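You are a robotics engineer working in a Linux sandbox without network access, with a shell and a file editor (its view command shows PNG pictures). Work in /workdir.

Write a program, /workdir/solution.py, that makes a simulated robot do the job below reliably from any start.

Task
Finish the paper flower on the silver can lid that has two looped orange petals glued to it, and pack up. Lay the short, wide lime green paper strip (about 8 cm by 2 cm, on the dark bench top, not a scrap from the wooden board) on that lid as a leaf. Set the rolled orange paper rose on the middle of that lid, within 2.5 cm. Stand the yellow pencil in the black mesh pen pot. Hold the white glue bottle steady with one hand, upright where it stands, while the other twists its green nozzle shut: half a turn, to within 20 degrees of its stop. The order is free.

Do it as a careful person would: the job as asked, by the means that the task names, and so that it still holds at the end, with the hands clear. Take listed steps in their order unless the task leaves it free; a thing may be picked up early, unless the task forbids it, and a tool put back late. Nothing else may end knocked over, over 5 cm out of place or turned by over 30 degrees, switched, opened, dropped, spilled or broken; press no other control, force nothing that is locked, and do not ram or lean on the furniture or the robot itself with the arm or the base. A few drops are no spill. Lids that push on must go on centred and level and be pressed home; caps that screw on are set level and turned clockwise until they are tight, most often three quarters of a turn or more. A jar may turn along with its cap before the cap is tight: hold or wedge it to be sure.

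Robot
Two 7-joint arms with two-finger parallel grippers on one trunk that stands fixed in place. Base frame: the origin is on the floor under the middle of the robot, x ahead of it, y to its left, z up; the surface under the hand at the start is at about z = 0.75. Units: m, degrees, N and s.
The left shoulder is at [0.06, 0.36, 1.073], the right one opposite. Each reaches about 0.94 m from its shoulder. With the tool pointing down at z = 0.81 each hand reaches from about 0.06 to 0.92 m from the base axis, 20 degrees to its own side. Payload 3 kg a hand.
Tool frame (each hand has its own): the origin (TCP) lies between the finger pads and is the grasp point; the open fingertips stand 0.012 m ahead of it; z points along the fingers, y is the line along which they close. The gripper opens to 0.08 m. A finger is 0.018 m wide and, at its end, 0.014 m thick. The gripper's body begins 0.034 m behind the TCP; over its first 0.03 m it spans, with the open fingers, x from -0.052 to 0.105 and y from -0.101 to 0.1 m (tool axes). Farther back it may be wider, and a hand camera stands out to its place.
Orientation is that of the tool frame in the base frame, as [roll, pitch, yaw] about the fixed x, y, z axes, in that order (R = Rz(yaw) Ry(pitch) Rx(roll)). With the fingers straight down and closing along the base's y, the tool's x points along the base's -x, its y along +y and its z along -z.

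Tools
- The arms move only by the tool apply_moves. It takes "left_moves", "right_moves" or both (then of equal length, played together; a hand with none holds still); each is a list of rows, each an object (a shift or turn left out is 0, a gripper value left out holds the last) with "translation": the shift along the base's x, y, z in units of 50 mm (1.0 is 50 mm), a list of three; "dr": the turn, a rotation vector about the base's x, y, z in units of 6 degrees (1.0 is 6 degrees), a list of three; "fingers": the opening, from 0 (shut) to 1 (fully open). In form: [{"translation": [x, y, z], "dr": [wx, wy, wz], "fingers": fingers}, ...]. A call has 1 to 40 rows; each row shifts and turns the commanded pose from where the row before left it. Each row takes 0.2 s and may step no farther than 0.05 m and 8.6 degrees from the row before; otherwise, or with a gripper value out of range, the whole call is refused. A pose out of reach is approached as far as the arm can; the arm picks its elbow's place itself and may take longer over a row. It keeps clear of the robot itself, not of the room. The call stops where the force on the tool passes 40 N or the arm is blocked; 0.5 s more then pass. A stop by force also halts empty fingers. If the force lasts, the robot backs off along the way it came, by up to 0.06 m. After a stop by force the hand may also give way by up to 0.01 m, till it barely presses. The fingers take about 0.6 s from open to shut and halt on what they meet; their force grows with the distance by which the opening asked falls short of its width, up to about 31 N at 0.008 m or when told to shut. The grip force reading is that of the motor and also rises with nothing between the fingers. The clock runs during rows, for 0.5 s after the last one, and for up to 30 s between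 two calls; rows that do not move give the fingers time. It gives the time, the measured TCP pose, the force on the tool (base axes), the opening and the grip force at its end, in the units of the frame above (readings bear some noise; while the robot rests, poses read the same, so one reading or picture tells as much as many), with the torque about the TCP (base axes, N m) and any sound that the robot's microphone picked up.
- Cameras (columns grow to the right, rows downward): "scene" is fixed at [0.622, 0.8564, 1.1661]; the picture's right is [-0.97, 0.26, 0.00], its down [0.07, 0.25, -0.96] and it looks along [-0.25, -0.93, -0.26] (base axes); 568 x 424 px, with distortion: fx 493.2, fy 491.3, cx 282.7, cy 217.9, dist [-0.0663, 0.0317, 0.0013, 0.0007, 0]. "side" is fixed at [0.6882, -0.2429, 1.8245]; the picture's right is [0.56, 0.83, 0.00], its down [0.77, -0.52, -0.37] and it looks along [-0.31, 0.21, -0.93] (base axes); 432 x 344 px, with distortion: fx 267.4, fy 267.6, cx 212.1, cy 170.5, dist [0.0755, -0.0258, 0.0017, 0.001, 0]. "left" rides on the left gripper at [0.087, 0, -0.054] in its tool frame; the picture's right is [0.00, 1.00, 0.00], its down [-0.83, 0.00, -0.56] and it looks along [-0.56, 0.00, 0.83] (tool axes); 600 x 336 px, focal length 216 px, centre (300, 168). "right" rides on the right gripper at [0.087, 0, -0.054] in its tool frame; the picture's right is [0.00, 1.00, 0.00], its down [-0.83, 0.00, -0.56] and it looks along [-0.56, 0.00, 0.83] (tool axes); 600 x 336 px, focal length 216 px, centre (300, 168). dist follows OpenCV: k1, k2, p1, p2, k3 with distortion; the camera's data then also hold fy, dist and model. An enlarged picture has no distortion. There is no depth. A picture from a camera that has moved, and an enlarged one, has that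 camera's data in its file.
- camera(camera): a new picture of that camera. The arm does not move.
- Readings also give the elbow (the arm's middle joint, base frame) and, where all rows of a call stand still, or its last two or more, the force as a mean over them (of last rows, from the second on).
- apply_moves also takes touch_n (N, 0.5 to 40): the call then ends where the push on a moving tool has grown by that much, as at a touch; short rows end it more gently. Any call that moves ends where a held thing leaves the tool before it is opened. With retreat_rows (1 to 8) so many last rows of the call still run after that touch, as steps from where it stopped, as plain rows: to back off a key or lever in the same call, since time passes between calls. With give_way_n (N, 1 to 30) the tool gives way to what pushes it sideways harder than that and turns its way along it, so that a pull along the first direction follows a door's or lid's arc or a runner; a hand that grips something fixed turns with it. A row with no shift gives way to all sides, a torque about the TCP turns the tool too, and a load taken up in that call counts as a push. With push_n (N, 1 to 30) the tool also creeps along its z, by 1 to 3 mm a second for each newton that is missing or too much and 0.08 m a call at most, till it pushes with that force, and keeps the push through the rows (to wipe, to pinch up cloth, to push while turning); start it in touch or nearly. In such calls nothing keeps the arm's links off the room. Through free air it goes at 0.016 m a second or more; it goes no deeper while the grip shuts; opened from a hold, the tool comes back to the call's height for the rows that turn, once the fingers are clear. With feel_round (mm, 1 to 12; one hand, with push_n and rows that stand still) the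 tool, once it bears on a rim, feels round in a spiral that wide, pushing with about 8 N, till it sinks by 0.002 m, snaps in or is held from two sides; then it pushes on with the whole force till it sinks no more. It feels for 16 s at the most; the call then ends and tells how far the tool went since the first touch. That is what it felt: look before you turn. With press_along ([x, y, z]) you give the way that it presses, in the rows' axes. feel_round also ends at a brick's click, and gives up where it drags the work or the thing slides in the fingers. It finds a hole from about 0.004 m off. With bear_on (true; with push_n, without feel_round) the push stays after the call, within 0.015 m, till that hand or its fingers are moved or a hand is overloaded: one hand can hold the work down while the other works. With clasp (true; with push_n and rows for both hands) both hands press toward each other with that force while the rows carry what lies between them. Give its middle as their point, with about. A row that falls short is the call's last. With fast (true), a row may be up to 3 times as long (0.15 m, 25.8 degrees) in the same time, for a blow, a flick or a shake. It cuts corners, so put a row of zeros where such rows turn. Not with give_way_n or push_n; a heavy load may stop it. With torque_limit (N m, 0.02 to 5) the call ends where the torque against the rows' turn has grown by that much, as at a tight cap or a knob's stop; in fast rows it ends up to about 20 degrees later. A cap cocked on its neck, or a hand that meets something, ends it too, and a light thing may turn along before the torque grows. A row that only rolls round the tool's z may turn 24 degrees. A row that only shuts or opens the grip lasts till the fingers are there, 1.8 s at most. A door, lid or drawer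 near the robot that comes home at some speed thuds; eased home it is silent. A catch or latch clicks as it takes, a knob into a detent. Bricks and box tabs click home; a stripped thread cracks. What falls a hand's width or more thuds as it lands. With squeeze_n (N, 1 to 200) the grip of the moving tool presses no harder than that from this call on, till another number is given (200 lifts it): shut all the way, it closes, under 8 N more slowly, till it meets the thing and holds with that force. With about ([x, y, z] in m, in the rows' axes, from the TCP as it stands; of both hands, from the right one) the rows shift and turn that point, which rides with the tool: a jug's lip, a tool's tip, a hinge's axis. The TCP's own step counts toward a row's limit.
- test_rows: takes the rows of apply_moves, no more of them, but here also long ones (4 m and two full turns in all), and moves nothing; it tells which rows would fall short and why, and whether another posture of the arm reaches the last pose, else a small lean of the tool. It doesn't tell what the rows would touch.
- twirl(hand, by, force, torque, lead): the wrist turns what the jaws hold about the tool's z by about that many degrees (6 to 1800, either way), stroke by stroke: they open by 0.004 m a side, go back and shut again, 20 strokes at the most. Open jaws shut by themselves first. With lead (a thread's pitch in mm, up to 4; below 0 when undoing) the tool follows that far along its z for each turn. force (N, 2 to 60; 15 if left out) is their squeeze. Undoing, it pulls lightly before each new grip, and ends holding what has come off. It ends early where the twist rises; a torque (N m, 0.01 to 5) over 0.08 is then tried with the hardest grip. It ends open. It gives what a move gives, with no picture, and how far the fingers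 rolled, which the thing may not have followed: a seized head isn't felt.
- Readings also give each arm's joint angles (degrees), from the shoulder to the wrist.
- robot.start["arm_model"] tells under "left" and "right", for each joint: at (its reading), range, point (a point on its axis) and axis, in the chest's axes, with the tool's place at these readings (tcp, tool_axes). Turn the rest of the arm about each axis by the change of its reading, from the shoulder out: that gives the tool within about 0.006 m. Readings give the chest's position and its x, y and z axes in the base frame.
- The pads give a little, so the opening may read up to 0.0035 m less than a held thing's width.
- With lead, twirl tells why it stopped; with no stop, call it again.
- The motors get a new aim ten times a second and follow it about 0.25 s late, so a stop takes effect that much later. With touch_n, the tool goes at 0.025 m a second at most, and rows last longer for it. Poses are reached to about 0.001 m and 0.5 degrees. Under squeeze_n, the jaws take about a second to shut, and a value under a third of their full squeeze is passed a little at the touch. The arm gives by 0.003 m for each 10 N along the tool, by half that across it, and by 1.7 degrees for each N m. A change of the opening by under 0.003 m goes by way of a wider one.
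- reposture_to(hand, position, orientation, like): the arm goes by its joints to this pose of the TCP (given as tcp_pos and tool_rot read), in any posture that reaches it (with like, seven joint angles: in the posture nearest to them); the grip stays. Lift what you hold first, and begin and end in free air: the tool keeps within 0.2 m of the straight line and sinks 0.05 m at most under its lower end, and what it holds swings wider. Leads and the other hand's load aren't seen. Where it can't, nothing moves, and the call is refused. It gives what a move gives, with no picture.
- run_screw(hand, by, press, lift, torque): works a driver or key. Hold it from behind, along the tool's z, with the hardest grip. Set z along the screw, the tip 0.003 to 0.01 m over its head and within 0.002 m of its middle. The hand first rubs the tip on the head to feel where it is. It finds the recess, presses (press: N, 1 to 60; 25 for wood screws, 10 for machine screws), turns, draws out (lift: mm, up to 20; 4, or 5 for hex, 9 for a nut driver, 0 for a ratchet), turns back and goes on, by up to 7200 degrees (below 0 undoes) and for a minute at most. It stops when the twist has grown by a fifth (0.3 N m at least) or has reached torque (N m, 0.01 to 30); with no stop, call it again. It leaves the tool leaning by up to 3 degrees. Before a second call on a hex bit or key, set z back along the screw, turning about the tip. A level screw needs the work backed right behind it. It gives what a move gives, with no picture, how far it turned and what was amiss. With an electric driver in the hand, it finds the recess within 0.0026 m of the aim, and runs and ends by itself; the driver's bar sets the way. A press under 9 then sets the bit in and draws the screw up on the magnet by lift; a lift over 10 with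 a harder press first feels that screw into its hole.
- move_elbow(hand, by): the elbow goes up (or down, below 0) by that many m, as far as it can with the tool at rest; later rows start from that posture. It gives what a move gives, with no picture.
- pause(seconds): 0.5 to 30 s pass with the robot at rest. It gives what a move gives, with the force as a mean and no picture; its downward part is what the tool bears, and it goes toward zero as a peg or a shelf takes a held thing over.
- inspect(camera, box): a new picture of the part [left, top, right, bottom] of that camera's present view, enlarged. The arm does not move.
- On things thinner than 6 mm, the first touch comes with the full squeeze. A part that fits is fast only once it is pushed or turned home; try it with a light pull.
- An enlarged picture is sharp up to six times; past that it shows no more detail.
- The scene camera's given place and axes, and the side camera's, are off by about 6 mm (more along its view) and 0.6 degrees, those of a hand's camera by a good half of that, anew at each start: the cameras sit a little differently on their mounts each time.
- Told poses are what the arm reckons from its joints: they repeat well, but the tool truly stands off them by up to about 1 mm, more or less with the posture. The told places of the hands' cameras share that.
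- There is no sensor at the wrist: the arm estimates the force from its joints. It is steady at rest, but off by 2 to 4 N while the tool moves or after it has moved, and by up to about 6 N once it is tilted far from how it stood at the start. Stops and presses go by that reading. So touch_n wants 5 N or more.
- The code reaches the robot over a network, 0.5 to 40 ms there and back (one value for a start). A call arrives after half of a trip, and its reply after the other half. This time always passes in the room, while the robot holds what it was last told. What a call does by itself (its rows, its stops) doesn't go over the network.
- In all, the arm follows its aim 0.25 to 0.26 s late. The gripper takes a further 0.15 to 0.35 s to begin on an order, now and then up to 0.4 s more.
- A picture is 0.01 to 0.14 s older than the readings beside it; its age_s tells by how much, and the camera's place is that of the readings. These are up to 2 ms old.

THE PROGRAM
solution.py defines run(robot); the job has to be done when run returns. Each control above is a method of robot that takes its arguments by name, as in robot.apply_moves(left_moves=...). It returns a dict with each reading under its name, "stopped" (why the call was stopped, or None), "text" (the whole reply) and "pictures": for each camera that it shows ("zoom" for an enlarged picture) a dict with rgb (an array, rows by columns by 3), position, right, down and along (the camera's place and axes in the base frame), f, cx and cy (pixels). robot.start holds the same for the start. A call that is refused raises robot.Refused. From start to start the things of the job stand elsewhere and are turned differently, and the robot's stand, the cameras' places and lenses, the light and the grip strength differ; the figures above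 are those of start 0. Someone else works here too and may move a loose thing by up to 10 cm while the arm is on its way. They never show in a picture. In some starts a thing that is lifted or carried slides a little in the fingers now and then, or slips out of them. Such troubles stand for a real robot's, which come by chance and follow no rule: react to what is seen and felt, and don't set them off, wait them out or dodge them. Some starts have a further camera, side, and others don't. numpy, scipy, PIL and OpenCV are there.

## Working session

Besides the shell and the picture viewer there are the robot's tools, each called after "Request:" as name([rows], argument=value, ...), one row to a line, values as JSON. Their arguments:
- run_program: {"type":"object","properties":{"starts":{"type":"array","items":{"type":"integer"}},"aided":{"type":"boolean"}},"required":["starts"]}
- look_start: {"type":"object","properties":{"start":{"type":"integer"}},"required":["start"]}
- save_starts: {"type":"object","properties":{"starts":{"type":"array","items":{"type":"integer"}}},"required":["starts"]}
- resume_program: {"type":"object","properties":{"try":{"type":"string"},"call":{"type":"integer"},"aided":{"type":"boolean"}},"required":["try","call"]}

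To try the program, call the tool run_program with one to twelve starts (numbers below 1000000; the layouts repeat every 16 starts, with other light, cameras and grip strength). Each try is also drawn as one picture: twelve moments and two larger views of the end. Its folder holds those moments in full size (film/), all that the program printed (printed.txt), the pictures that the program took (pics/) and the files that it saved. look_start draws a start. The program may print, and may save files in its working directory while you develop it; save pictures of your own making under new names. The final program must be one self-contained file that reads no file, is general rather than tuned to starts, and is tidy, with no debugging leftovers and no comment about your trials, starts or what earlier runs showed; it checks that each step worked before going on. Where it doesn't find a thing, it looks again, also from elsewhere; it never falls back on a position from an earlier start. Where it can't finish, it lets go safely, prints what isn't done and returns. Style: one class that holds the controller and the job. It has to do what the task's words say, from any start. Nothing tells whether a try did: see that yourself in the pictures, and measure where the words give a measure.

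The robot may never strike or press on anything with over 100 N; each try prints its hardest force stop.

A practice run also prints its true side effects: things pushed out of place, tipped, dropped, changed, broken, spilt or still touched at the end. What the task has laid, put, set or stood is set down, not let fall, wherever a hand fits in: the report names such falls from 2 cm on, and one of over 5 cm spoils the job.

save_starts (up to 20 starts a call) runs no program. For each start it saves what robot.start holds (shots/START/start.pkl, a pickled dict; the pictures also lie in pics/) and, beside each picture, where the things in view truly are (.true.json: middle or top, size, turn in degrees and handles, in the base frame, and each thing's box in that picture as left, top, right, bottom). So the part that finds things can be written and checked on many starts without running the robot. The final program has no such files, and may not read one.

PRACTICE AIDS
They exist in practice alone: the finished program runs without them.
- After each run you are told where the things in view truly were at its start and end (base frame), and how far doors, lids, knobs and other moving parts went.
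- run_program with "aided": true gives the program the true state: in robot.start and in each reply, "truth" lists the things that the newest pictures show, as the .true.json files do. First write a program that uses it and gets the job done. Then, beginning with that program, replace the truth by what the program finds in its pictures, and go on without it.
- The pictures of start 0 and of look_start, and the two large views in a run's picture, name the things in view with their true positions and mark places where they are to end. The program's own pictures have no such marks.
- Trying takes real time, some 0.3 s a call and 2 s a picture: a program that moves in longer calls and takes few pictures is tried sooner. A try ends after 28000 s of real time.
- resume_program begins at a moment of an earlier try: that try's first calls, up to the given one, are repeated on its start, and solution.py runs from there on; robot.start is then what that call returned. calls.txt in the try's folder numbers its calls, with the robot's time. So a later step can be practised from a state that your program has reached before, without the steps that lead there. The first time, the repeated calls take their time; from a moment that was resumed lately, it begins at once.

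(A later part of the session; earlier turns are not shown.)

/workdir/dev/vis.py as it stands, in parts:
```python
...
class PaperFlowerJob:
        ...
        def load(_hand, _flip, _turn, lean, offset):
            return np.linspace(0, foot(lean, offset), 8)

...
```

View /workdir/dev/v1210.png

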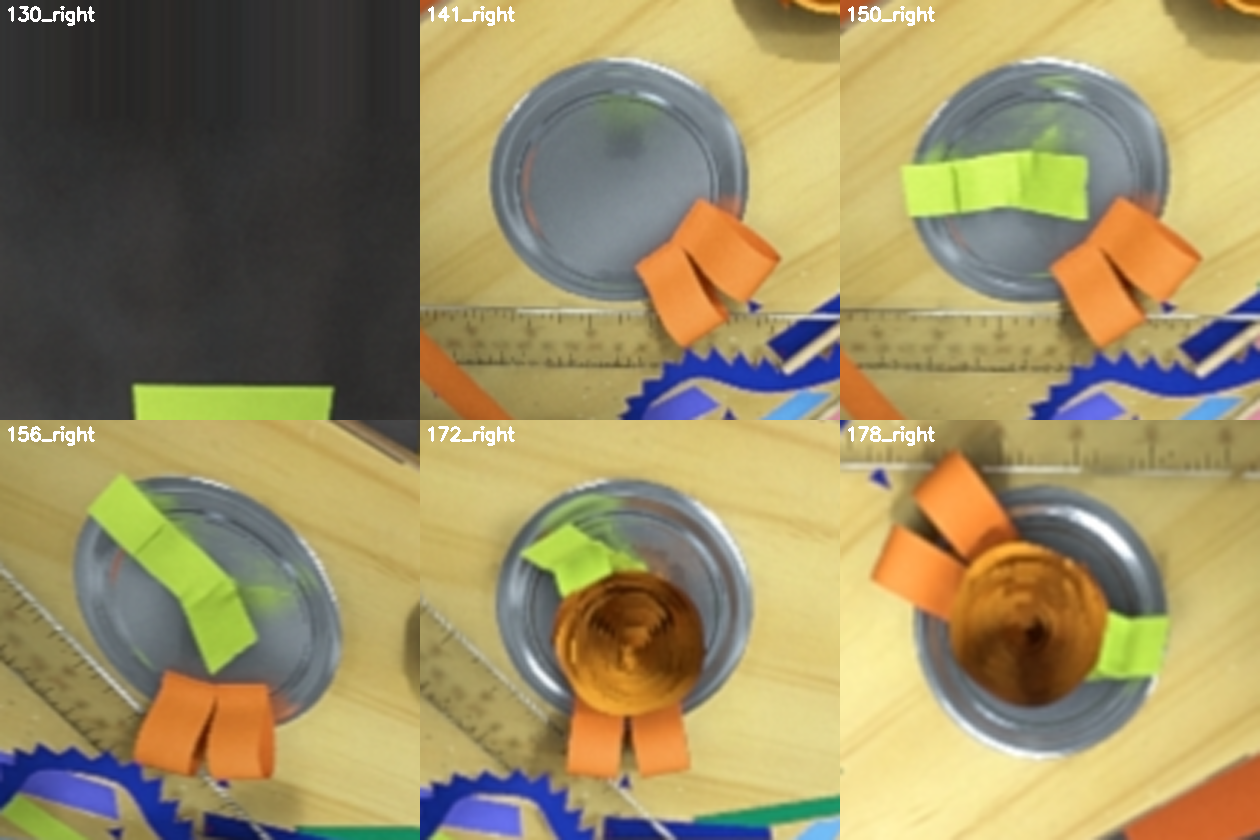

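```bash
cd /workdir && cat solution.py | sed -n 900,1220p; cat dev/hook.py; cat dev/ed.py; cat dev/rep.py; cat dev/droop.py
```

```text
    def cell(grid):
        return grid[1, 0, 0] - grid[0, 0, 0]

    def level_map(self, view, layer, grid, z):
        """A layer of a view as it would look from above if it all lay at the height z."""
        return self.sample(view[layer], self.project(view, np.dstack([grid, np.full(grid.shape[:2], z)])))

    def ring(self, grid, inner, outer):
        """A ring-shaped averaging kernel, and the bearing of each of its cells in radians."""
        step = self.cell(grid)
        x, y = np.mgrid[(slice(-int(outer / step) - 1, int(outer / step) + 2),) * 2] * step
        radius = np.hypot(x, y)
        kernel = np.clip((outer - radius) / step + 0.5, 0, 1) * np.clip((radius - inner) / step + 1, 0, 1)
        return (kernel / kernel.sum()).astype(np.float32), np.arctan2(y, x).astype(np.float32)

    def share(self, views, colour, grid, z, inner, outer):
        """For each cell, the share of a colour in the level ring around it."""
        kernel, _ = self.ring(grid, inner, outer)
        hits, seen = (cv2.filter2D(sum(self.level_map(view, layer, grid, z) for view in views), -1, kernel)
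                      for layer in (colour, "valid"))
        return hits / np.maximum(seen, 0.7)

    def roundness(self, views, grid, z, radius, slack):
        """For each cell, how well the edges at that radius run round it, be they light or dark."""
        kernel, bearing = self.ring(grid, radius - slack, radius + slack)
        score, seen = 0, 0
        for view in views:
            valid = cv2.erode(self.level_map(view, "valid", grid, z), np.ones((5, 5)))
            dx, dy = np.gradient(cv2.GaussianBlur(self.level_map(view, "light", grid, z), (0, 0), 0.7))
            weight = valid / (dx ** 2 + dy ** 2 + 0.03 ** 2)
            score = score + cv2.filter2D((dx ** 2 - dy ** 2) * weight, -1, kernel * np.cos(2 * bearing))
            score = score + cv2.filter2D(2 * dx * dy * weight, -1, kernel * np.sin(2 * bearing))
            seen = seen + cv2.filter2D(valid, -1, kernel)
        return score / np.maximum(seen, 0.8)

    def around(self, views, colour, centre, z, radii):
        """The share of a colour at each whole degree of bearing round a centre."""
        spokes = centre[:2] + self.heading(np.arange(360))[:, None] * np.array(radii)[:, None]
        hits, seen = (sum(self.level_map(view, layer, spokes, z) for view in views).mean(1)
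                      for layer in (colour, "valid"))
        return hits / np.maximum(seen, 0.5)

    @staticmethod
    def main_bearing(profile, fold):
        """The bearing in which a profile peaks; with fold 2, the axis of two opposite peaks."""
        return np.degrees(np.angle(profile @ np.exp(1j * fold * np.radians(np.arange(360))))) / fold

    @staticmethod
    def peak(score, grid):
        best = np.unravel_index(np.argmax(score), score.shape)
        return score[best], grid[best]

    @staticmethod
    def disc(radius):
        return cv2.getStructuringElement(cv2.MORPH_ELLIPSE, (2 * round(radius) + 1,) * 2)

    def bars(self, mask, grid, least_area):
        """Each blob of a mask with its middle, direction, length and mean width."""
        step = self.cell(grid)
        count, labels, stats, _ = cv2.connectedComponentsWithStats(mask.astype(np.uint8))
        for label, area in enumerate(stats[:count, cv2.CC_STAT_AREA] * step ** 2):
            if label and area > least_area:
                blob = labels == label
                mean = grid[blob].mean(0)
                along = np.linalg.eigh(np.cov(grid[blob].T))[1][:, 1]
                first, last = np.percentile((grid[blob] - mean) @ along, [1, 99])
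                length = last - first + step
                middle, direction = mean + along * (first + last) / 2, np.degrees(np.arctan2(along[1], along[0]))
                yield blob, middle, direction, length, area / length

    @staticmethod
    def lookup(area_map, points):
        """The values of a level or solid map of the whole work area at some points."""
        index = (points[..., :2] - WORK_AREA[0]) / (WORK_AREA[1] - WORK_AREA[0]) * area_map.shape[:2]
        if area_map.ndim == 3:
            index = np.concatenate([index, (points[..., 2:] - BENCH) / VOXEL - 1], -1)
        index = np.clip(np.round(index).astype(int), 0, np.array(area_map.shape) - 1)
        return area_map[tuple(np.moveaxis(index, -1, 0))]

    # ------------------------------------------------------------------ finding things
    # The finder of each thing returns a score, 1 for a perfect match, and a place.

    def lime_paper(self, view, grid, level):
        """A level map of the lime paper, without the scraps of the board."""
        lime = self.level_map(view, "lime", grid, level + 0.001) > 0.5
        if level == BOARD:
            lime &= ~self.lookup(self.scraps, grid)
        return cv2.morphologyEx(lime.astype(np.uint8), cv2.MORPH_CLOSE, self.disc(0.004 / self.cell(grid)))

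    def find_strip(self, views, grid):
        """A lime bar of the strip's size on the dark bench or, once it has been carried, on the board."""
        step, best = self.cell(grid), (0.0, None)
        expected, levels = STRIP_LENGTH, (BENCH,)
        if "strip" in self.lifted:
            expected, levels = STRIP_LENGTH - 0.012, (BENCH, BOARD)
        for view, level in product(views, levels):
            dark = self.level_map(view, "dark", grid, level)
            for blob, middle, angle, length, width in self.bars(self.lime_paper(view, grid, level), grid, 0.0005):
                border = cv2.dilate(blob.astype(np.uint8), self.disc(0.012 / step)) > blob
                on_board = self.lookup(self.board, middle)
                if on_board != (level == BOARD) or not (on_board or dark[border].mean() > 0.4):
                    continue
                score = 1 - abs(length - expected) / 0.08 - abs(width - STRIP_WIDTH) / 0.04
                if score > best[0]:
                    best = score, np.array([*middle, level, angle])
        return best

    def find_pleat(self, view):
        """How far from the strip's middle, along it, the pleat of an earlier pinch stands."""
        x, y, level, axis = self.places["strip"]
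        run = np.arange(-0.028, 0.028, 0.0005)
        lines = [x, y] + run[:, None, None] * self.heading(axis) + np.outer([-0.004, 0, 0.004], self.heading(axis + 90))
        light = self.level_map(self.zoom(view, np.array([x, y, level]), 0.05), "light", lines, level + 0.003)
        return run[np.argmax(ndimage.gaussian_filter1d(np.abs(np.gradient(light.mean(1))), 4))]

    def leaf_shows(self, view):
        """True if lime paper lies on the lid without hanging far over its edge."""
        middle = self.places["lid"][:2]
        grid = self.grid(middle - 0.1, middle + 0.1, 0.001)
        radius = np.linalg.norm(grid - middle, axis=-1)
        return any(radius[blob].min() < 0.036 and radius[blob].max() < 0.064
                   for blob, *_ in self.bars(self.lime_paper(view, grid, BOARD), grid, 0.0001))

    def find_pencil(self, views, grid):
        """A thin yellow bar, measured from end to end against the bench."""
        step, best, z = self.cell(grid), (0.0, None), BENCH + 2 * PENCIL_RADIUS
        for view in views:
            yellow = (self.level_map(view, "yellow", grid, z) > 0.4).astype(np.uint8)
            wide = cv2.morphologyEx(yellow, cv2.MORPH_OPEN, self.disc(0.009 / step))
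            thin = yellow * (1 - cv2.dilate(wide, self.disc(0.005 / step)))
            thin = cv2.morphologyEx(thin, cv2.MORPH_CLOSE, self.disc(0.004 / step))
            for _, middle, angle, length, width in self.bars(thin, grid, 0.0003):
                if length < 0.09 or width > 0.013:
                    continue
                along, across = self.heading(angle), self.heading(angle + 90)
                run = np.arange(-0.11, 0.11, 0.001)
                lines = middle + run[:, None, None] * along + np.array([-0.012, 0, 0.012])[:, None] * across
                light = self.level_map(view, "light", lines, z)
                ridge = (light[:, 1] - light[:, ::2].max(1) > 0.25) | (np.abs(run) < length / 2)
                pieces, _ = ndimage.label(ndimage.binary_closing(ridge, iterations=3))
                ends = run[pieces == pieces[len(run) // 2]][[0, -1]]
                flanks = self.level_map(view, "dark", lines, z)[np.abs(run) < length / 2, ::2].mean()
                score = 0.6 + 0.4 * flanks - abs(ends[1] - ends[0] - PENCIL_LENGTH) / 0.12
                if score > best[0]:
                    best = score, np.array([*(middle + ends.mean() * along), BENCH, angle])
        return best

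    def find_pot(self, views, grid):
        """Two dark circles of the pot's size, one above the other."""
        rim = self.roundness(views, grid, BENCH + POT_HEIGHT - 0.001, POT_RADIUS - 0.001, 0.002)
        foot = self.roundness(views, grid, BENCH + 0.003, POT_RADIUS - 0.002, 0.002)
        dark = self.share(views, "dark", grid, BENCH + POT_HEIGHT / 2, 0, POT_RADIUS)
        score, middle = self.peak((rim + np.minimum(foot, rim)) * np.minimum(dark / 0.7, 1), grid)
        return score, np.array([*middle, BENCH, 0.0])

    def find_bottle(self, views, grid):
        """A green nozzle on a beige collar on a white oval body."""
        nozzle = self.share(views, "green", grid, BENCH + WING_HEIGHT, 0, 0.006)
        collar = self.share(views, "beige", grid, BENCH + COLLAR_HEIGHT - 0.004, 0.009, 0.014)
        body = self.share(views, "pale", grid, BENCH + SHOULDER_HEIGHT, 0.014, 0.026)
        nozzle -= 2 * self.share(views, "green", grid, BENCH + WING_HEIGHT, 0.016, 0.024)
        score, middle = self.peak(nozzle * np.minimum(0.2 + collar / 0.5, 1) * np.minimum(body / 0.25, 1), grid)
        return score, np.array([*middle, BENCH, self.places["bottle"][3] if "bottle" in self.places else 0.0])

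    def measure_bottle(self, view):
        """From right above: the middle of the collar, the axis of the body and that of the nozzle's wings."""
        middle = self.places["bottle"][:2]
        views = [self.zoom(view, np.array([*middle, BENCH + COLLAR_HEIGHT]), 0.034)]
        grid = self.grid(middle - 0.025, middle + 0.025, 0.00025)
        collar = self.share(views, "beige", grid, BENCH + COLLAR_HEIGHT, 0.01, BOTTLE_DEPTH / 2)
        edge = self.roundness(views, grid, BENCH + COLLAR_HEIGHT, BOTTLE_DEPTH / 2, 0.0004)
        _, middle = self.peak(edge * collar, grid)
        body = self.around(views, "pale", middle, BENCH + SHOULDER_HEIGHT, np.linspace(0.019, 0.026, 8))
        wings = self.around(views, "green", middle, BENCH + WING_HEIGHT, np.linspace(0.0078, 0.0094, 8))
        wings *= np.roll(wings, 180)
        if wings.max() < 0.2:
            raise RuntimeError("the nozzle's wings do not show")
        return middle, self.main_bearing(np.minimum(body, np.roll(body, 180)), 2), self.main_bearing(wings, 2)

    def find_lid(self, views, grid):
        """A silver disc on the wood with orange at its edge only; its direction is that of the petals."""
        z = BOARD + LID_HEIGHT
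        edge = self.share(views, "silver", grid, z, LID_RADIUS - 0.008, LID_RADIUS)
        wood = self.share(views, "wood", grid, z, LID_RADIUS + 0.001, LID_RADIUS + 0.008)
        petals = self.share(views, "orange", grid, z + 0.015, 0.032, 0.055)
        score = np.minimum(edge * wood, 2 * edge - 0.6) / 0.6 * np.minimum(petals / 0.08, 1)
        inside = sum(self.share(views, colour, grid, z, 0, 0.018) for colour in ("silver", "lime"))
        if "rose" in self.set_down:
            inside += self.share(views, "orange", grid, z + 0.015, 0, 0.018)
        score, middle = self.peak(score * np.minimum(inside / 0.9, 1) ** 2, grid)
        petals = self.around(views, "orange", middle, z + 0.015, np.linspace(0.038, 0.055, 8))
        return score, np.array([*middle, BOARD, self.main_bearing(petals, 1)])

    def find_rose(self, views, grid):
        """A blob of the rose's size with its deep shade of orange, upright or on its side."""
        best = 0.0, None
        for level in (BOARD, BENCH):
            z = level + 0.7 * ROSE_HEIGHT
            score = (self.share(views, "orange", grid, z, 0, ROSE_RADIUS - 0.002)
                     - self.share(views, "orange", grid, z, ROSE_RADIUS + 0.001, ROSE_RADIUS + 0.008))
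            score *= np.minimum(self.share(views, "amber", grid, z, 0, 0.7 * ROSE_RADIUS) / 0.55, 1)
            score *= self.lookup(self.board, grid) == (level == BOARD)
            if "lid" in self.places:
                lid = self.places["lid"]
                score[np.linalg.norm(grid - lid[:2] - 0.045 * self.heading(lid[3]), axis=-1) < 0.028] *= 0.4
            score, middle = self.peak(score, grid)
            if score > best[0]:
                best = score, np.array([*middle, level, 0.0])
        return best

    def tipped_rose(self, view):
        """Seen from above, a rose on its side is narrow: its middle and the way to its base, the brighter end."""
        middle, z = self.places["rose"][:2], self.places["rose"][2] + ROSE_HEIGHT
        grid = self.grid(middle - 0.035, middle + 0.035, 0.001)
        orange = cv2.morphologyEx(self.level_map(view, "orange", grid, z), cv2.MORPH_CLOSE, self.disc(3)) > 0.5
        for blob, middle, angle, _, _ in self.bars(orange, grid, 0.0009):
            if ndimage.distance_transform_edt(blob, 0.001).max() < 0.75 * ROSE_RADIUS:
                across = (grid[blob] - middle) @ self.heading(angle + 90)
                brighter = np.cov(across, self.level_map(view, "light", grid, z)[blob])[0, 1]
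                return middle, angle + np.copysign(90, brighter)
        return None

    def update(self, name, views, near=None):
        """Find a thing in the views, anywhere or near a point, and note its place. True if it shows."""
        # The least score that counts in one near view, and in a search of the whole bench.
        finder, least_near, least_anywhere = {
            "lid": (self.find_lid, 0.5, 0.62), "rose": (self.find_rose, 0.45, 0.3),
            "strip": (self.find_strip, 0.55, 0.55), "pencil": (self.find_pencil, 0.6, 0.6),
            "pot": (self.find_pot, 0.58, 0.88), "bottle": (self.find_bottle, 0.2, 0.45),
        }[name]
        grid = self.grid(*WORK_AREA, 0.002) if near is None else self.grid(near - 0.15, near + 0.15, 0.001)
        score, place = finder(views, grid)
        if score > 0 and name in self.places and np.linalg.norm(place[:2] - self.places[name][:2]) < 0.005:
            score *= 1.5  # a weaker match will do right where the thing was
        if score < (least_anywhere if near is None else least_near):
            return False
        if name in self.places and name in ("strip", "pencil"):
            place[3] = self.nearest(place[3], self.places[name][3], 180)
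        self.places[name] = place
        return True

    def confirm(self, name, hand, slack=0.015):
        """Look at a thing again and correct its place; give up the move if it is gone or far off."""
        view, before = self.look(hand), self.places[name]
        if not self.update(name, [view], before[:2]):
            del self.places[name]
            raise RuntimeError(f"the {name} is not where it was")
        change = self.places[name] - before
        if np.linalg.norm(change[:3]) > slack or abs(change[3]) > 20:
            raise RuntimeError(f"the {name} has moved")
        return view

    def tour(self, stations):
        """Shots from the stations, by one hand after the other."""
        shots = []
        for hand in HANDS:
            route = [self.mirrored(station, hand) for station in stations]
            self.begin([(hand,)], lambda _: route, OPEN)
            for station in route:
                self.move(hand, station, gap=OPEN)
                shots.append(self.shot(hand))
        return shots

    def locate(self, *names):
        """Search for those of the things whose place is not known, from more than one side if need be."""
        for stations in (SURVEY, SECOND_SURVEY):
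            if any(name not in self.places for name in names):
                views = [self.view(shot) for shot in self.tour(stations)]
                for name in names:
                    if name not in self.places:
                        self.update(name, views)
        for name in names:
            if name not in self.places:
                raise RuntimeError(f"the {name} is nowhere to be seen")

    def survey(self):
        """Set the cameras right, map the bench and find the things of the job."""
        if self.free_space is not None:
            return
        shots = self.first_shots + self.tour(SURVEY)
        for hand in HANDS:
            self.calibrate(hand, [shot for shot in shots if shot["hand"] == hand])
        views = [self.view(shot) for shot in shots]
        self.map_board(views)
        for name in ("lid", "rose", "strip", "pencil", "pot", "bottle"):
            self.update(name, views[len(self.first_shots):])
        self.map_clutter(views)

    def map_board(self, views):
        """Note where the wooden board is and which lime scraps lie on it."""
        grid = self.grid(*WORK_AREA, 0.004)
        wood = self.share(views, "wood", grid, BOARD, 0, 0.006) > 0.55
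        wood = cv2.morphologyEx(wood.astype(np.uint8), cv2.MORPH_OPEN, self.disc(2))
        self.board = ndimage.binary_fill_holes(cv2.morphologyEx(wood, cv2.MORPH_CLOSE, self.disc(18)))
        self.scraps = self.share(views, "lime", grid, BOARD, 0, 0.008) > 0.1

    def map_clutter(self, views):
        """Space is free where a camera saw bare bench, board or cloth through it; note how far the rest is."""
        grid = self.grid(*WORK_AREA, VOXEL)
        heights = BENCH + VOXEL * np.arange(1, 18)
        free = np.zeros(grid.shape[:2] + heights.shape, bool)
        for view in views:
            rough = cv2.blur(np.abs(view["light"] - cv2.blur(view["light"], (5, 5))), (5, 5)) > 0.06
            for surface, size, top in ((view["dark"] * ~rough, 5, BENCH), (view["wood"], 2, BOARD),
                                       (view["pale"], 18, BENCH + 0.015)):
                bare = dict(view, bare=cv2.morphologyEx(surface, cv2.MORPH_OPEN, self.disc(size)))
                for layer in np.flatnonzero(heights > top):
                    free[..., layer] |= self.level_map(bare, "bare", grid, heights[layer]) > 0.5
        for x, y, _, _ in self.places.values():
            free[np.linalg.norm(grid - [x, y], axis=-1) < 0.06] = True
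        free[grid[..., 0] < 0.24] = True
        free[self.lookup(self.board, grid)] &= heights > BOARD + VOXEL / 2
        self.free_space = ndimage.distance_transform_edt(np.logical_or.accumulate(free, axis=-1), VOXEL)


def run(robot):
    PaperFlowerJob(robot).run()


import pickle, time, traceback
np.set_printoptions(precision=3, suppress=True, linewidth=220)
NAMES=dict(lid='can lid with two petals',rose='paper rose',strip='paper strip',pencil='pencil',pot='pen pot',bottle='glue bottle',nozzle='glue nozzle')
class Spy:
    def __init__(s,robot):
        s.r=robot; s.start=robot.start; s.Refused=robot.Refused; s.T={}; s.n=0; s.f=open('log.txt','w'); s.t=0; s.note(robot.start)
    def log(s,*a): print(f'[{s.n} t{s.t:.0f}]',*a,file=s.f,flush=True)
    def note(s,r):
        s.t=r.get('time',s.t); L=s.T.get(NAMES['lid'])
        for t in r.get('truth') or []:
            if t['name']=='paper strip':
                c=np.array(t.get('own_corners',[[0,0,0]]*4)); e=sorted(np.linalg.norm(c-np.roll(c,1,0),axis=1))
                if L and t['centre'][0]>L['centre'][0]+0.03 and t['centre'][1]<L['centre'][1]-0.08: continue
            s.T[t['name']]=t
    def __getattr__(s,k):
        def f(**a):
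            s.n+=1
            try: r=getattr(s.r,k)(**a)
            except s.r.Refused as e: s.log('REFUSED',k,str(e)[:200]); raise
            s.note(r)
            if r.get('stopped') and 'as was asked' not in r['stopped']: s.log('STOP',k,r['stopped'][:300])
            if k=='test_rows' and any('short' in x for x in r): s.log('SHORT',r['text'][:300].replace('\n',' '))
            for key in r:
                if 'sound' in key or 'micro' in key: s.log('SOUND',r[key])
            return r
        return f
class Dev(PaperFlowerJob):
    def __init__(s,robot):
        super().__init__(robot); s.shots=[]
    def shot(s,hand,picture=None):
        x=super().shot(hand,picture)
        if hasattr(s,'shots'): s.shots.append(dict(x,n=s.robot.n,truth=dict(s.robot.T),places={k:v.copy() for k,v in s.places.items()}))
        return x
    def update(s,name,views,near=None):
        F=getattr(PaperFlowerJob,'find_'+name); box={}
        def g(v,gr): box['r']=F(s,v,gr); return box['r']
        setattr(s,'find_'+name,g); ok=super().update(name,views,near); sc,p=box['r']; t=s.robot.T.get(NAMES[name])
        e='' if t is None or p is None else f"err {np.round((p[:2]-t['centre'][:2])*1000,1)} "+' '.join(f'{k} {t[k]}' for k in('tilt','lies_open') if t.get(k))
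        s.robot.log('see',name,ok,f'{sc:.2f}',p,e); return ok
    def begin(s,options,route,gap,target=None,load=None,beside=None):
        o=super().begin(options,route,gap,target,load,beside); s.robot.log('begin',target,o,s.joints(o[0]).round().astype(int),'cost',s.best); return o
    def rank(s,*a,**k):
        r=super().rank(*a,**k); s.best=(round(float(r[0][0]),1),len(r)) if r else None; return r
    def grip(s,hand,force):
        g=super().grip(hand,force); s.robot.log('grip',hand,g,s.readings[hand+'_grip_force'],s.station(hand),s.readings[hand+'_wrist_force']); return g
    def lower(s,hand,station,beyond=0.0,gently=0.008):
        r=super().lower(hand,station,beyond,gently); s.robot.log('lower',r,f'dz {1000*(s.position(hand)[2]-station[2]):.1f} gap',s.gap(hand),s.readings[hand+'_wrist_force']); return r
    def leaf_shows(s,view):
        r=super().leaf_shows(view); s.robot.log('leaf',r); return r
    def stroke(s,*a):
        s.robot.log('stroke from',round(s.nozzle_turn)); super().stroke(*a)
    def find_pleat(s,view):
        r=super().find_pleat(view); s.robot.log('pleat',r); return r
    def read_nozzle(s,view):
        super().read_nozzle(view); T=s.robot.T; b=T.get('glue bottle'); p=s.places['bottle']
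        s.robot.log('nozzle',f'{s.nozzle_turn:.0f}','' if not b else f"true {180-T.get('glue nozzle',{}).get('now',-1):.0f} err {np.round((p[:2]-b['centre'][:2])*1000,1)} axis {s.nearest(p[3]-b['yaw'],0,180):.0f} yaw {b['yaw']} tilt {b['tilt']}")
    def let_go(s):
        s.robot.log('SETBACK',traceback.format_exc(limit=-3).strip().split('\n')[-1][:200],[f.name for f in traceback.extract_tb(__import__('sys').exc_info()[2])]); super().let_go()
    def attempt(s,what,step):
        if ONLY and not any(w in what for w in ONLY): return True
        s.robot.log('==',what); return super().attempt(what,step)
ONLY=()
def run(robot):
    for h in HANDS:
        if h not in robot.start['pictures']: robot.start['pictures'][h]=robot.camera(camera=h)['pictures'][h]
    J=Dev(Spy(robot))
    try: J.run()
    finally:
        J.robot.log('end cpu',round(time.process_time())); pickle.dump(dict(start=robot.start,shots=J.shots),open('shots.pkl','wb'))
def ed(name,*pairs):
    p='/workdir/dev/src/'+{'h':'0_head','j':'1_job','a':'2_arms','e':'3_eyes'}[name]+'.py'; s=open(p).read()
    for a,b in zip(pairs[::2],pairs[1::2]):
        if isinstance(a,tuple):
            i=s.index(a[0]); j=s.index(a[1],i) if a[1] else len(s); s=s[:i]+b+s[j:]
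        else:
            assert s.count(a)==1,(s.count(a),a); s=s.replace(a,b)
    open(p,'w').write(s)
import sys,glob,re
# short digest of the logs of one batch
for f in sorted(glob.glob(f'runs/{sys.argv[1]}_*/log.txt'),key=lambda f:int(re.findall(r'start(\d+)',f)[0])):
    L=open(f).read().split('\n'); print(f.split('/')[1],L[-2])
    for l in L:
        if re.search('SETBACK|STOP|REFUSED|SHORT|SOUND|False [0-9]',l): print('   ',l[:int(sys.argv[2]) if len(sys.argv)>2 else 190])
import pickle,numpy as np,glob,sys,re
for f in sorted(sum((glob.glob(f'runs/{a}_*/shots.pkl') for a in sys.argv[1:]),[])):
    S=pickle.load(open(f,'rb'))['shots']; out=[]
    for s in S:
        t=s['truth'].get('paper strip')
        if t and s['gap']<0.003 and t['centre'][2]>0.84 and 'own_corners' in t:
            c=np.array(t['own_corners']); tip=s['tcp']+0.0125*s['tool'][:,2]; d=(np.array([c[:2].mean(0),c[2:].mean(0)])-tip)@s['tool']
            k=np.argmax(np.linalg.norm(d,axis=1)); out.append('flap side %3.0f down %3.0f | stub %3.0f %3.0f gap %.1f'%(abs(d[k,1])*1000,d[k,2]*1000,abs(d[1-k,1])*1000,d[1-k,2]*1000,s['gap']*1000))
    t=S[-1]['truth'].get('paper strip'); print(f.split('/')[1],out,t and t.get('lies_open'))
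```

```bash
cd /workdir && python3 - <<'E'
import json,cv2,numpy as np
d='runs/038_start1210/pics/'
ims=[]
for n in ('124_right','130_right','132_right','141_right'):
    im=cv2.imread(d+n+'.png'); cv2.putText(im,n,(5,20),0,0.6,(255,255,255),2); ims.append(im)
top=np.vstack([np.hstack(ims[:2]),np.hstack(ims[2:])])
f=[]
for n in ('09_182s','10_203s','11_236s'):
    im=cv2.imread('runs/038_start1210/film/'+n+'.png'); print(im.shape)
    h,w=im.shape[:2]
    c=im[int(h*.55):int(h*.88),int(w*.68):int(w*.94)]
    f.append(cv2.resize(c,(400,400),interpolation=cv2.INTER_CUBIC))
cv2.imwrite('dev/v1210.png',np.vstack([top,np.hstack(f)]))
E
```

```text
(400, 640, 3)
(400, 640, 3)
(400, 640, 3)
```

View /workdir/dev/v1210.png

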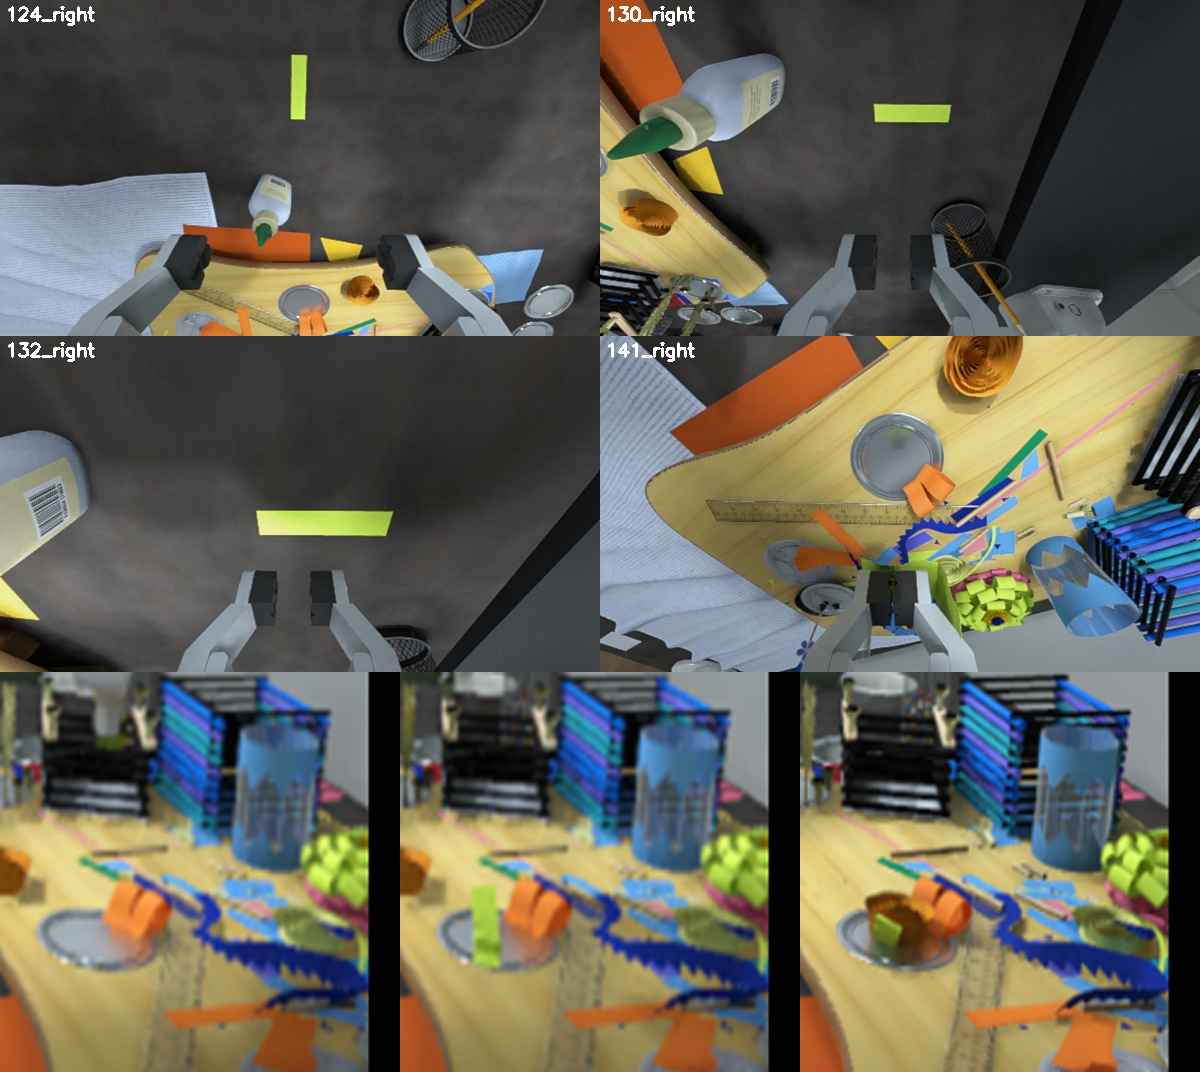

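```bash
cd /workdir && cp solution.py dev/final_371d.py && python3 dev/droop.py 03{0,1,2,3,4,5,6} 02{5,6,7,8,9} 2>&1 | cut -c1-150 | head -120
```

```text
025_start13 ['flap side  45 down  22 | stub  17   1 gap 1.8'] 0.94
025_start47 ['flap side  45 down  22 | stub  16   3 gap 1.5'] 0.99
025_start65 ['flap side  45 down  22 | stub  15   1 gap 1.8'] 0.95
025_start67 ['flap side  51 down  20 | stub  15   6 gap 1.8'] 1.0
025_start69 ['flap side  42 down  28 | stub   5   1 gap 1.4'] 0.81
025_start72 ['flap side  54 down  27 | stub  11   4 gap 1.7'] 1.0
025_start74 ['flap side  45 down  22 | stub  16   3 gap 1.7'] 0.94
025_start78 ['flap side  53 down   8 | stub  14   6 gap 1.8'] 0.97
028_start82 [] 0.44
028_start86 ['flap side  53 down  14 | stub  16   5 gap 1.3'] 0.99
028_start87 ['flap side  49 down  24 | stub  14   1 gap 1.6'] 0.97
028_start92 ['flap side  48 down  28 | stub  15   1 gap 1.4'] 0.97
029_start86 [] 1.0
030_start86 [] 1.0
031_start129 [] 1.0
031_start130 [] 1.0
031_start133 [] 1.0
031_start134 [] 1.0
031_start135 [] 1.0
032_start86 [] 1.0
034_start136 [] 1.0
034_start137 [] 1.0
034_start139 [] 1.0
034_start140 [] 1.0
035_start144 ['flap side  52 down  15 | stub  17   5 gap 1.2'] 0.99
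035_start147 ['flap side  51 down  21 | stub  15   7 gap 1.4'] 0.99
035_start148 ['flap side  49 down  -0 | stub  20  11 gap 1.4'] 0.97
035_start153 ['flap side  49 down  27 | stub  15   7 gap 1.4'] 1.0
035_start154 ['flap side  45 down  31 | stub  15   5 gap 1.3'] 0.99
035_start159 ['flap side  48 down  27 | stub  16   6 gap 1.4'] 1.0
035_start161 ['flap side  22 down  51 | stub  15   8 gap 1.3', 'flap side  38 down  24 | stub  16  10 gap 1.3'] 0.62
035_start166 ['flap side  52 down  22 | stub  14   7 gap 1.3'] 1.0
```

```bash
cd /workdir && cat > solution.py <<'E'
import numpy as np
def run(robot):
    def show(tag, r=None):
        x = robot.camera(camera="right")
        z = robot.inspect(camera="right", box=[200,190,400,302])
        t = [t for t in x.get("truth") or [] if t["name"]=="paper strip" and t["centre"][0]<0.6]
        print(tag, r and (r["right_tcp_pos"], r["right_finger_gap"], r["right_wrist_force"], r["right_grip_force"]), [(a["centre"],a.get("own_corners"),a.get("lies_open")) for a in t])
    show("after", robot.start)
    for i in range(3):
        r = robot.apply_moves(right_moves=[{"translation":[0,0,0.29]}]*(1 if i<2 else 4))
        show("up", r)
E
```

```text
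(no output)
```

Request:
resume_program(try="038_start1210", call=114, aided=true)

```text
start 1210: the program ran to its end; ended at 178 s after 11 calls; force stops 0; side effects: strip lime is still touched; picture: runs/039_start1210/film.png
truly, at the start (base frame, m): paper strip middle [0.43, -0.2, 0.75], its own corners [[0.389, -0.189, 0.75], [0.388, -0.208, 0.75], [0.471, -0.211, 0.75], [0.472, -0.192, 0.75]], 100% lying open; can lid with two petals middle [0.71, -0.119, 0.791], turned -90.0 degrees; paper rose middle [0.665, -0.022, 0.801], turned -175.0 degrees; pencil middle [0.462, 0.033, 0.753], turned 124.0 degrees; pen pot middle [0.275, 0.046, 0.799], turned -10.0 degrees; glue bottle middle [0.49, -0.171, 0.808], turned 56.0 degrees; glue nozzle middle [0.49, -0.171, 0.879], turned to 180.0 degrees (shut 0.0, open 180.0); glue gun switch middle [0.62, 0.445, 0.907], slid to 0.0 (shut 0.0, open 0.012); tassel stand middle [0.722, 0.167, 0.838], turned -90.0 degrees; hot glue stick middle [0.581, 0.438, 0.884], slid to 0.0 (shut 0.0, open 0.044); glue bottle collar middle [0.49, -0.171, 0.861], turned 56.0 degrees; paper scrap middle [0.674, 0.2, 0.79], its own corners [[0.664, 0.207, 0.79], [0.669, 0.194, 0.79], [0.679, 0.186, 0.79], [0.683, 0.212, 0.79]], 100% lying open; paper scrap middle [0.692, 0.175, 0.79], its own corners [[0.684, 0.211, 0.79], [0.673, 0.141, 0.79], [0.698, 0.133, 0.79], [0.714, 0.217, 0.79]], 100% lying open; glue gun middle [0.671, 0.454, 0.838], turned 10.0 degrees; paper scrap middle [0.768, 0.206, 0.79], its own corners [[0.762, 0.226, 0.79], [0.76, 0.191, 0.79], [0.773, 0.18, 0.79], [0.777, 0.228, 0.79]], 100% lying open
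truly, at the end (base frame, m): paper strip middle [0.349, -0.125, 0.83], its own corners [[0.313, -0.113, 0.821], [0.311, -0.133, 0.821], [0.38, -0.137, 0.829], [0.382, -0.118, 0.829]], 92% lying open; can lid with two petals middle [0.71, -0.119, 0.791], turned -90.0 degrees; paper rose middle [0.665, -0.022, 0.801], turned -175.0 degrees; pencil middle [0.263, 0.056, 0.825], turned -35.0 degrees; pen pot middle [0.275, 0.046, 0.799], turned -10.0 degrees; glue bottle middle [0.492, -0.163, 0.808], turned 65.0 degrees; glue nozzle middle [0.492, -0.163, 0.879], turned to 0.0 degrees (shut 0.0, open 180.0); glue bottle collar middle [0.492, -0.163, 0.861], turned 65.0 degrees; paper sheet middle [0.62, -0.22, 0.751], its own corners [[0.59, -0.108, 0.75], [0.567, -0.329, 0.751], [0.654, -0.335, 0.751], [0.671, -0.108, 0.75]], 100% lying open; paper sheet middle [0.633, -0.049, 0.75], its own corners [[0.616, -0.012, 0.75], [0.598, -0.089, 0.75], [0.652, -0.07, 0.75], [0.666, -0.024, 0.75]], 100% lying open; ruler middle [0.735, -0.204, 0.791], turned -121.0 degrees; paper petal middle [0.744, -0.094, 0.801], its own corners [[0.725, -0.094, 0.792], [0.734, -0.111, 0.793], [0.762, -0.094, 0.804], [0.753, -0.078, 0.804]], 100% lying open; paper petal middle [0.753, -0.116, 0.802], its own corners [[0.735, -0.11, 0.793], [0.738, -0.129, 0.792], [0.769, -0.123, 0.806], [0.766, -0.104, 0.806]], 99% lying open; paper strip middle [0.757, -0.229, 0.792], its own corners [[0.715, -0.221, 0.792], [0.715, -0.241, 0.792], [0.798, -0.238, 0.793], [0.798, -0.218, 0.792]], 100% lying open; paper scrap middle [0.772, -0.023, 0.79], its own corners [[0.747, 0.011, 0.79], [0.788, -0.063, 0.79], [0.798, -0.056, 0.79], [0.756, 0.017, 0.79]], 100% lying open; water bowl middle [0.34, 0.61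, 0.778], turned -90.0 degrees
truly, parts that move: glue nozzle turns from 0 (shut) to 180 (open) degrees: 180 at the start, -0 to 180 on the way, 0 at the end; glue gun switch slides from 0 (shut) to 12 (open) mm: 0 at the start, 0 to 0 on the way, 0 at the end; hot glue stick slides from 0 (shut) to 44 (open) mm: 0 at the start, 0 to 0 on the way, 0 at the end; glue gun trigger slides from 0 (shut) to 10 (open) mm: -0 at the start, -0 to -0 on the way, -0 at the end
after ([0.365, -0.1279, 0.763], 0.0014, [1.2, 1.2, 7.8], 22.3) [([0.349, -0.125, 0.75], [[0.311, -0.113, 0.75], [0.31, -0.132, 0.75], [0.381, -0.137, 0.75], [0.383, -0.117, 0.75]], 0.97)]
up ([0.3647, -0.128, 0.7757], 0.0014, [-0.1, -0.1, 1.3], 22.6) [([0.349, -0.125, 0.758], [[0.312, -0.113, 0.75], [0.311, -0.132, 0.75], [0.38, -0.137, 0.757], [0.382, -0.117, 0.757]], 0.91)]
up ([0.3648, -0.1283, 0.79], 0.0014, [1.8, 1.6, 0.6], 22.7) [([0.349, -0.125, 0.773], [[0.312, -0.113, 0.765], [0.311, -0.133, 0.765], [0.38, -0.137, 0.771], [0.382, -0.118, 0.771]], 0.93)]
up ([0.3644, -0.1285, 0.8478], 0.0014, [-0.2, 0.9, 1.6], 21.8) [([0.349, -0.125, 0.83], [[0.313, -0.113, 0.821], [0.311, -0.133, 0.821], [0.38, -0.137, 0.829], [0.382, -0.118, 0.829]], 0.92)]
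```

```bash
cd /workdir && cat > solution.py <<'E'
import numpy as np
from scipy.spatial.transform import Rotation
def run(robot):
    def show(tag, r=None):
        x = robot.camera(camera="right")
        t = [t for t in x.get("truth") or [] if t["name"]=="paper strip" and t["centre"][2]>0.82]
        print(tag, r and (r["right_tcp_pos"], r["right_tool_rot"], r["right_finger_gap"]), [(a["centre"],a.get("own_corners"),a.get("lies_open")) for a in t])
    show("after", robot.start)
E
python3 - <<'E'
import json,numpy as np
for n in('132_right','141_right'):
    j=json.load(open('/workdir/runs/038_start1210/pics/'+n+'.json')); print(j)
E
```

```text
{'position': [0.363, -0.2132, 0.8579], 'right': [-0.9997, 0.0237, -0.0035], 'down': [0.0176, 0.8275, 0.5612], 'along': [0.0162, 0.561, -0.8276], 'f': 215.8, 'cx': 300.0, 'cy': 168.0, 'age_s': 0.049}
{'position': [0.633, -0.0749, 0.9945], 'right': [0.4978, 0.8673, -0.0016], 'down': [0.7179, -0.411, 0.5618], 'along': [0.4866, -0.2808, -0.8273], 'f': 215.8, 'cx': 300.0, 'cy': 168.0, 'age_s': 0.041}
```

Request:
resume_program(try="038_start1210", call=115, aided=true)

```text
start 1210: the program ran to its end; ended at 178 s after 1 calls; force stops 0; side effects: strip lime is still touched; picture: runs/040_start1210/film.png
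truly, at the start (base frame, m): paper strip middle [0.43, -0.2, 0.75], its own corners [[0.389, -0.189, 0.75], [0.388, -0.208, 0.75], [0.471, -0.211, 0.75], [0.472, -0.192, 0.75]], 100% lying open; can lid with two petals middle [0.71, -0.119, 0.791], turned -90.0 degrees; paper rose middle [0.665, -0.022, 0.801], turned -175.0 degrees; pencil middle [0.462, 0.033, 0.753], turned 124.0 degrees; pen pot middle [0.275, 0.046, 0.799], turned -10.0 degrees; glue bottle middle [0.49, -0.171, 0.808], turned 56.0 degrees; glue nozzle middle [0.49, -0.171, 0.879], turned to 180.0 degrees (shut 0.0, open 180.0); glue gun switch middle [0.62, 0.445, 0.907], slid to 0.0 (shut 0.0, open 0.012); tassel stand middle [0.722, 0.167, 0.838], turned -90.0 degrees; hot glue stick middle [0.581, 0.438, 0.884], slid to 0.0 (shut 0.0, open 0.044); glue bottle collar middle [0.49, -0.171, 0.861], turned 56.0 degrees; paper scrap middle [0.674, 0.2, 0.79], its own corners [[0.664, 0.207, 0.79], [0.669, 0.194, 0.79], [0.679, 0.186, 0.79], [0.683, 0.212, 0.79]], 100% lying open; paper scrap middle [0.692, 0.175, 0.79], its own corners [[0.684, 0.211, 0.79], [0.673, 0.141, 0.79], [0.698, 0.133, 0.79], [0.714, 0.217, 0.79]], 100% lying open; glue gun middle [0.671, 0.454, 0.838], turned 10.0 degrees; paper scrap middle [0.768, 0.206, 0.79], its own corners [[0.762, 0.226, 0.79], [0.76, 0.191, 0.79], [0.773, 0.18, 0.79], [0.777, 0.228, 0.79]], 100% lying open
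truly, at the end (base frame, m): paper strip middle [0.349, -0.125, 0.92], its own corners [[0.312, -0.112, 0.911], [0.311, -0.132, 0.912], [0.38, -0.137, 0.918], [0.381, -0.117, 0.918]], 91% lying open; can lid with two petals middle [0.71, -0.119, 0.791], turned -90.0 degrees; paper rose middle [0.665, -0.022, 0.801], turned -175.0 degrees; pencil middle [0.263, 0.056, 0.825], turned -35.0 degrees; pen pot middle [0.275, 0.046, 0.799], turned -10.0 degrees; glue bottle middle [0.492, -0.163, 0.808], turned 65.0 degrees; glue nozzle middle [0.492, -0.163, 0.879], turned to 0.0 degrees (shut 0.0, open 180.0); glue bottle collar middle [0.492, -0.163, 0.861], turned 65.0 degrees; paper sheet middle [0.62, -0.22, 0.751], its own corners [[0.59, -0.108, 0.75], [0.567, -0.329, 0.751], [0.654, -0.335, 0.751], [0.671, -0.108, 0.75]], 100% lying open; paper sheet middle [0.633, -0.049, 0.75], its own corners [[0.616, -0.012, 0.75], [0.598, -0.089, 0.75], [0.652, -0.07, 0.75], [0.666, -0.024, 0.75]], 100% lying open; paper petal middle [0.744, -0.094, 0.801], its own corners [[0.725, -0.094, 0.792], [0.734, -0.111, 0.793], [0.762, -0.094, 0.804], [0.753, -0.078, 0.804]], 100% lying open; ruler middle [0.735, -0.204, 0.791], turned -121.0 degrees; paper petal middle [0.753, -0.116, 0.802], its own corners [[0.735, -0.11, 0.793], [0.738, -0.129, 0.792], [0.769, -0.123, 0.806], [0.766, -0.104, 0.806]], 99% lying open; paper strip middle [0.757, -0.229, 0.792], its own corners [[0.715, -0.221, 0.792], [0.715, -0.241, 0.792], [0.798, -0.238, 0.793], [0.798, -0.218, 0.792]], 100% lying open; water bowl middle [0.34, 0.61, 0.778], turned -90.0 degrees; hot glue stick middle [0.581, 0.438, 0.884], slid to 0.0 (shut 0.0, open 0.044)
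truly, parts that move: glue nozzle turns from 0 (shut) to 180 (open) degrees: 180 at the start, 0 to 180 on the way, 0 at the end; glue gun switch slides from 0 (shut) to 12 (open) mm: 0 at the start, 0 to 0 on the way, 0 at the end; hot glue stick slides from 0 (shut) to 44 (open) mm: 0 at the start, 0 to 0 on the way, 0 at the end
after ([0.3646, -0.1277, 0.9372], [-180.0, 0.0, -95.0], 0.0014) [([0.349, -0.125, 0.92], [[0.312, -0.112, 0.911], [0.311, -0.132, 0.912], [0.38, -0.137, 0.918], [0.381, -0.117, 0.918]], 0.91)]
```

```bash
cd /workdir && cat > solution.py <<'E'
import numpy as np
from scipy.spatial.transform import Rotation
def run(robot):
    def show(tag, r=None):
        x = robot.camera(camera="right")
        z = robot.inspect(camera="right", box=[200,190,400,302])
        t = [t for t in x.get("truth") or [] if t["name"]=="paper strip" and t["centre"][2]>0.82]
        print(tag, r and (r["right_tcp_pos"], r["right_tool_rot"], r["right_finger_gap"]), [(a["centre"],a.get("own_corners"),a.get("lies_open")) for a in t])
    show("after", robot.start)
    robot.inspect(camera="scene", box=[0,0,568,424])
    for i in range(2):
        show("pause", robot.pause(seconds=1))
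E
```

```text
(no output)
```

Request:
resume_program(try="038_start1210", call=116, aided=true)

```text
start 1210: the program ran to its end; ended at 186 s after 9 calls; force stops 0; side effects: strip lime is still touched; picture: runs/041_start1210/film.png
truly, at the start (base frame, m): paper strip middle [0.43, -0.2, 0.75], its own corners [[0.389, -0.189, 0.75], [0.388, -0.208, 0.75], [0.471, -0.211, 0.75], [0.472, -0.192, 0.75]], 100% lying open; can lid with two petals middle [0.71, -0.119, 0.791], turned -90.0 degrees; paper rose middle [0.665, -0.022, 0.801], turned -175.0 degrees; pencil middle [0.462, 0.033, 0.753], turned 124.0 degrees; pen pot middle [0.275, 0.046, 0.799], turned -10.0 degrees; glue bottle middle [0.49, -0.171, 0.808], turned 56.0 degrees; glue nozzle middle [0.49, -0.171, 0.879], turned to 180.0 degrees (shut 0.0, open 180.0); glue gun switch middle [0.62, 0.445, 0.907], slid to 0.0 (shut 0.0, open 0.012); tassel stand middle [0.722, 0.167, 0.838], turned -90.0 degrees; hot glue stick middle [0.581, 0.438, 0.884], slid to 0.0 (shut 0.0, open 0.044); glue bottle collar middle [0.49, -0.171, 0.861], turned 56.0 degrees; paper scrap middle [0.674, 0.2, 0.79], its own corners [[0.664, 0.207, 0.79], [0.669, 0.194, 0.79], [0.679, 0.186, 0.79], [0.683, 0.212, 0.79]], 100% lying open; paper scrap middle [0.692, 0.175, 0.79], its own corners [[0.684, 0.211, 0.79], [0.673, 0.141, 0.79], [0.698, 0.133, 0.79], [0.714, 0.217, 0.79]], 100% lying open; glue gun middle [0.671, 0.454, 0.838], turned 10.0 degrees; paper scrap middle [0.768, 0.206, 0.79], its own corners [[0.762, 0.226, 0.79], [0.76, 0.191, 0.79], [0.773, 0.18, 0.79], [0.777, 0.228, 0.79]], 100% lying open
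truly, at the end (base frame, m): paper strip middle [0.713, -0.11, 0.934], its own corners [[0.719, -0.095, 0.963], [0.702, -0.089, 0.956], [0.695, -0.129, 0.922], [0.712, -0.138, 0.922]], 58% lying open; can lid with two petals middle [0.71, -0.119, 0.791], turned -90.0 degrees; paper rose middle [0.665, -0.022, 0.801], turned -175.0 degrees; pencil middle [0.263, 0.056, 0.825], turned -35.0 degrees; pen pot middle [0.275, 0.046, 0.799], turned -10.0 degrees; glue bottle middle [0.492, -0.163, 0.808], turned 65.0 degrees; glue nozzle middle [0.492, -0.163, 0.879], turned to 0.0 degrees (shut 0.0, open 180.0); paper petal middle [0.753, -0.116, 0.802], its own corners [[0.735, -0.11, 0.793], [0.738, -0.129, 0.792], [0.769, -0.123, 0.806], [0.766, -0.104, 0.806]], 99% lying open; paper petal middle [0.744, -0.094, 0.801], its own corners [[0.725, -0.094, 0.792], [0.734, -0.111, 0.793], [0.762, -0.094, 0.804], [0.753, -0.078, 0.804]], 100% lying open; ruler middle [0.735, -0.204, 0.791], turned -121.0 degrees; long bamboo stick middle [0.801, -0.058, 0.795], turned -74.0 degrees; paper scrap middle [0.797, -0.061, 0.79], its own corners [[0.782, -0.027, 0.79], [0.8, -0.1, 0.79], [0.816, -0.096, 0.79], [0.79, -0.022, 0.79]], 100% lying open; paper scrap middle [0.772, -0.023, 0.79], its own corners [[0.747, 0.011, 0.79], [0.788, -0.063, 0.79], [0.798, -0.056, 0.79], [0.756, 0.017, 0.79]], 100% lying open; paper scrap middle [0.817, -0.16, 0.79], its own corners [[0.806, -0.136, 0.79], [0.811, -0.187, 0.79], [0.83, -0.185, 0.79], [0.823, -0.131, 0.79]], 100% lying open; paper strip middle [0.757, -0.229, 0.792], its own corners [[0.715, -0.221, 0.792], [0.715, -0.241, 0.792], [0.798, -0.238, 0.793], [0.798, -0.218, 0.792]], 100% lying open; zigzag paper strip middle [0.821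, -0.175, 0.799], its own corners [[0.786, -0.129, 0.792], [0.774, -0.235, 0.792], [0.862, -0.233, 0.81], [0.833, -0.065, 0.793]], 100% lying open
truly, parts that move: glue nozzle turns from 0 (shut) to 180 (open) degrees: 180 at the start, 0 to 180 on the way, 0 at the end; glue gun switch slides from 0 (shut) to 12 (open) mm: 0 at the start, 0 to 0 on the way, 0 at the end; hot glue stick slides from 0 (shut) to 44 (open) mm: 0 at the start, 0 to 0 on the way, 0 at the end
after ([0.7085, -0.118, 0.9405], [-180.0, 0.0, 150.2], 0.0014) [([0.713, -0.11, 0.934], [[0.72, -0.095, 0.963], [0.702, -0.089, 0.956], [0.695, -0.129, 0.922], [0.712, -0.139, 0.922]], 0.57)]
pause ([0.7082, -0.1181, 0.9404], [-179.9, -0.1, 150.2], 0.0014) [([0.713, -0.11, 0.934], [[0.719, -0.095, 0.963], [0.702, -0.089, 0.956], [0.695, -0.129, 0.922], [0.712, -0.138, 0.922]], 0.58)]
pause ([0.7082, -0.118, 0.9404], [-179.9, -0.1, 150.2], 0.0014) [([0.713, -0.11, 0.934], [[0.719, -0.095, 0.963], [0.702, -0.089, 0.956], [0.695, -0.129, 0.922], [0.712, -0.138, 0.922]], 0.58)]
```

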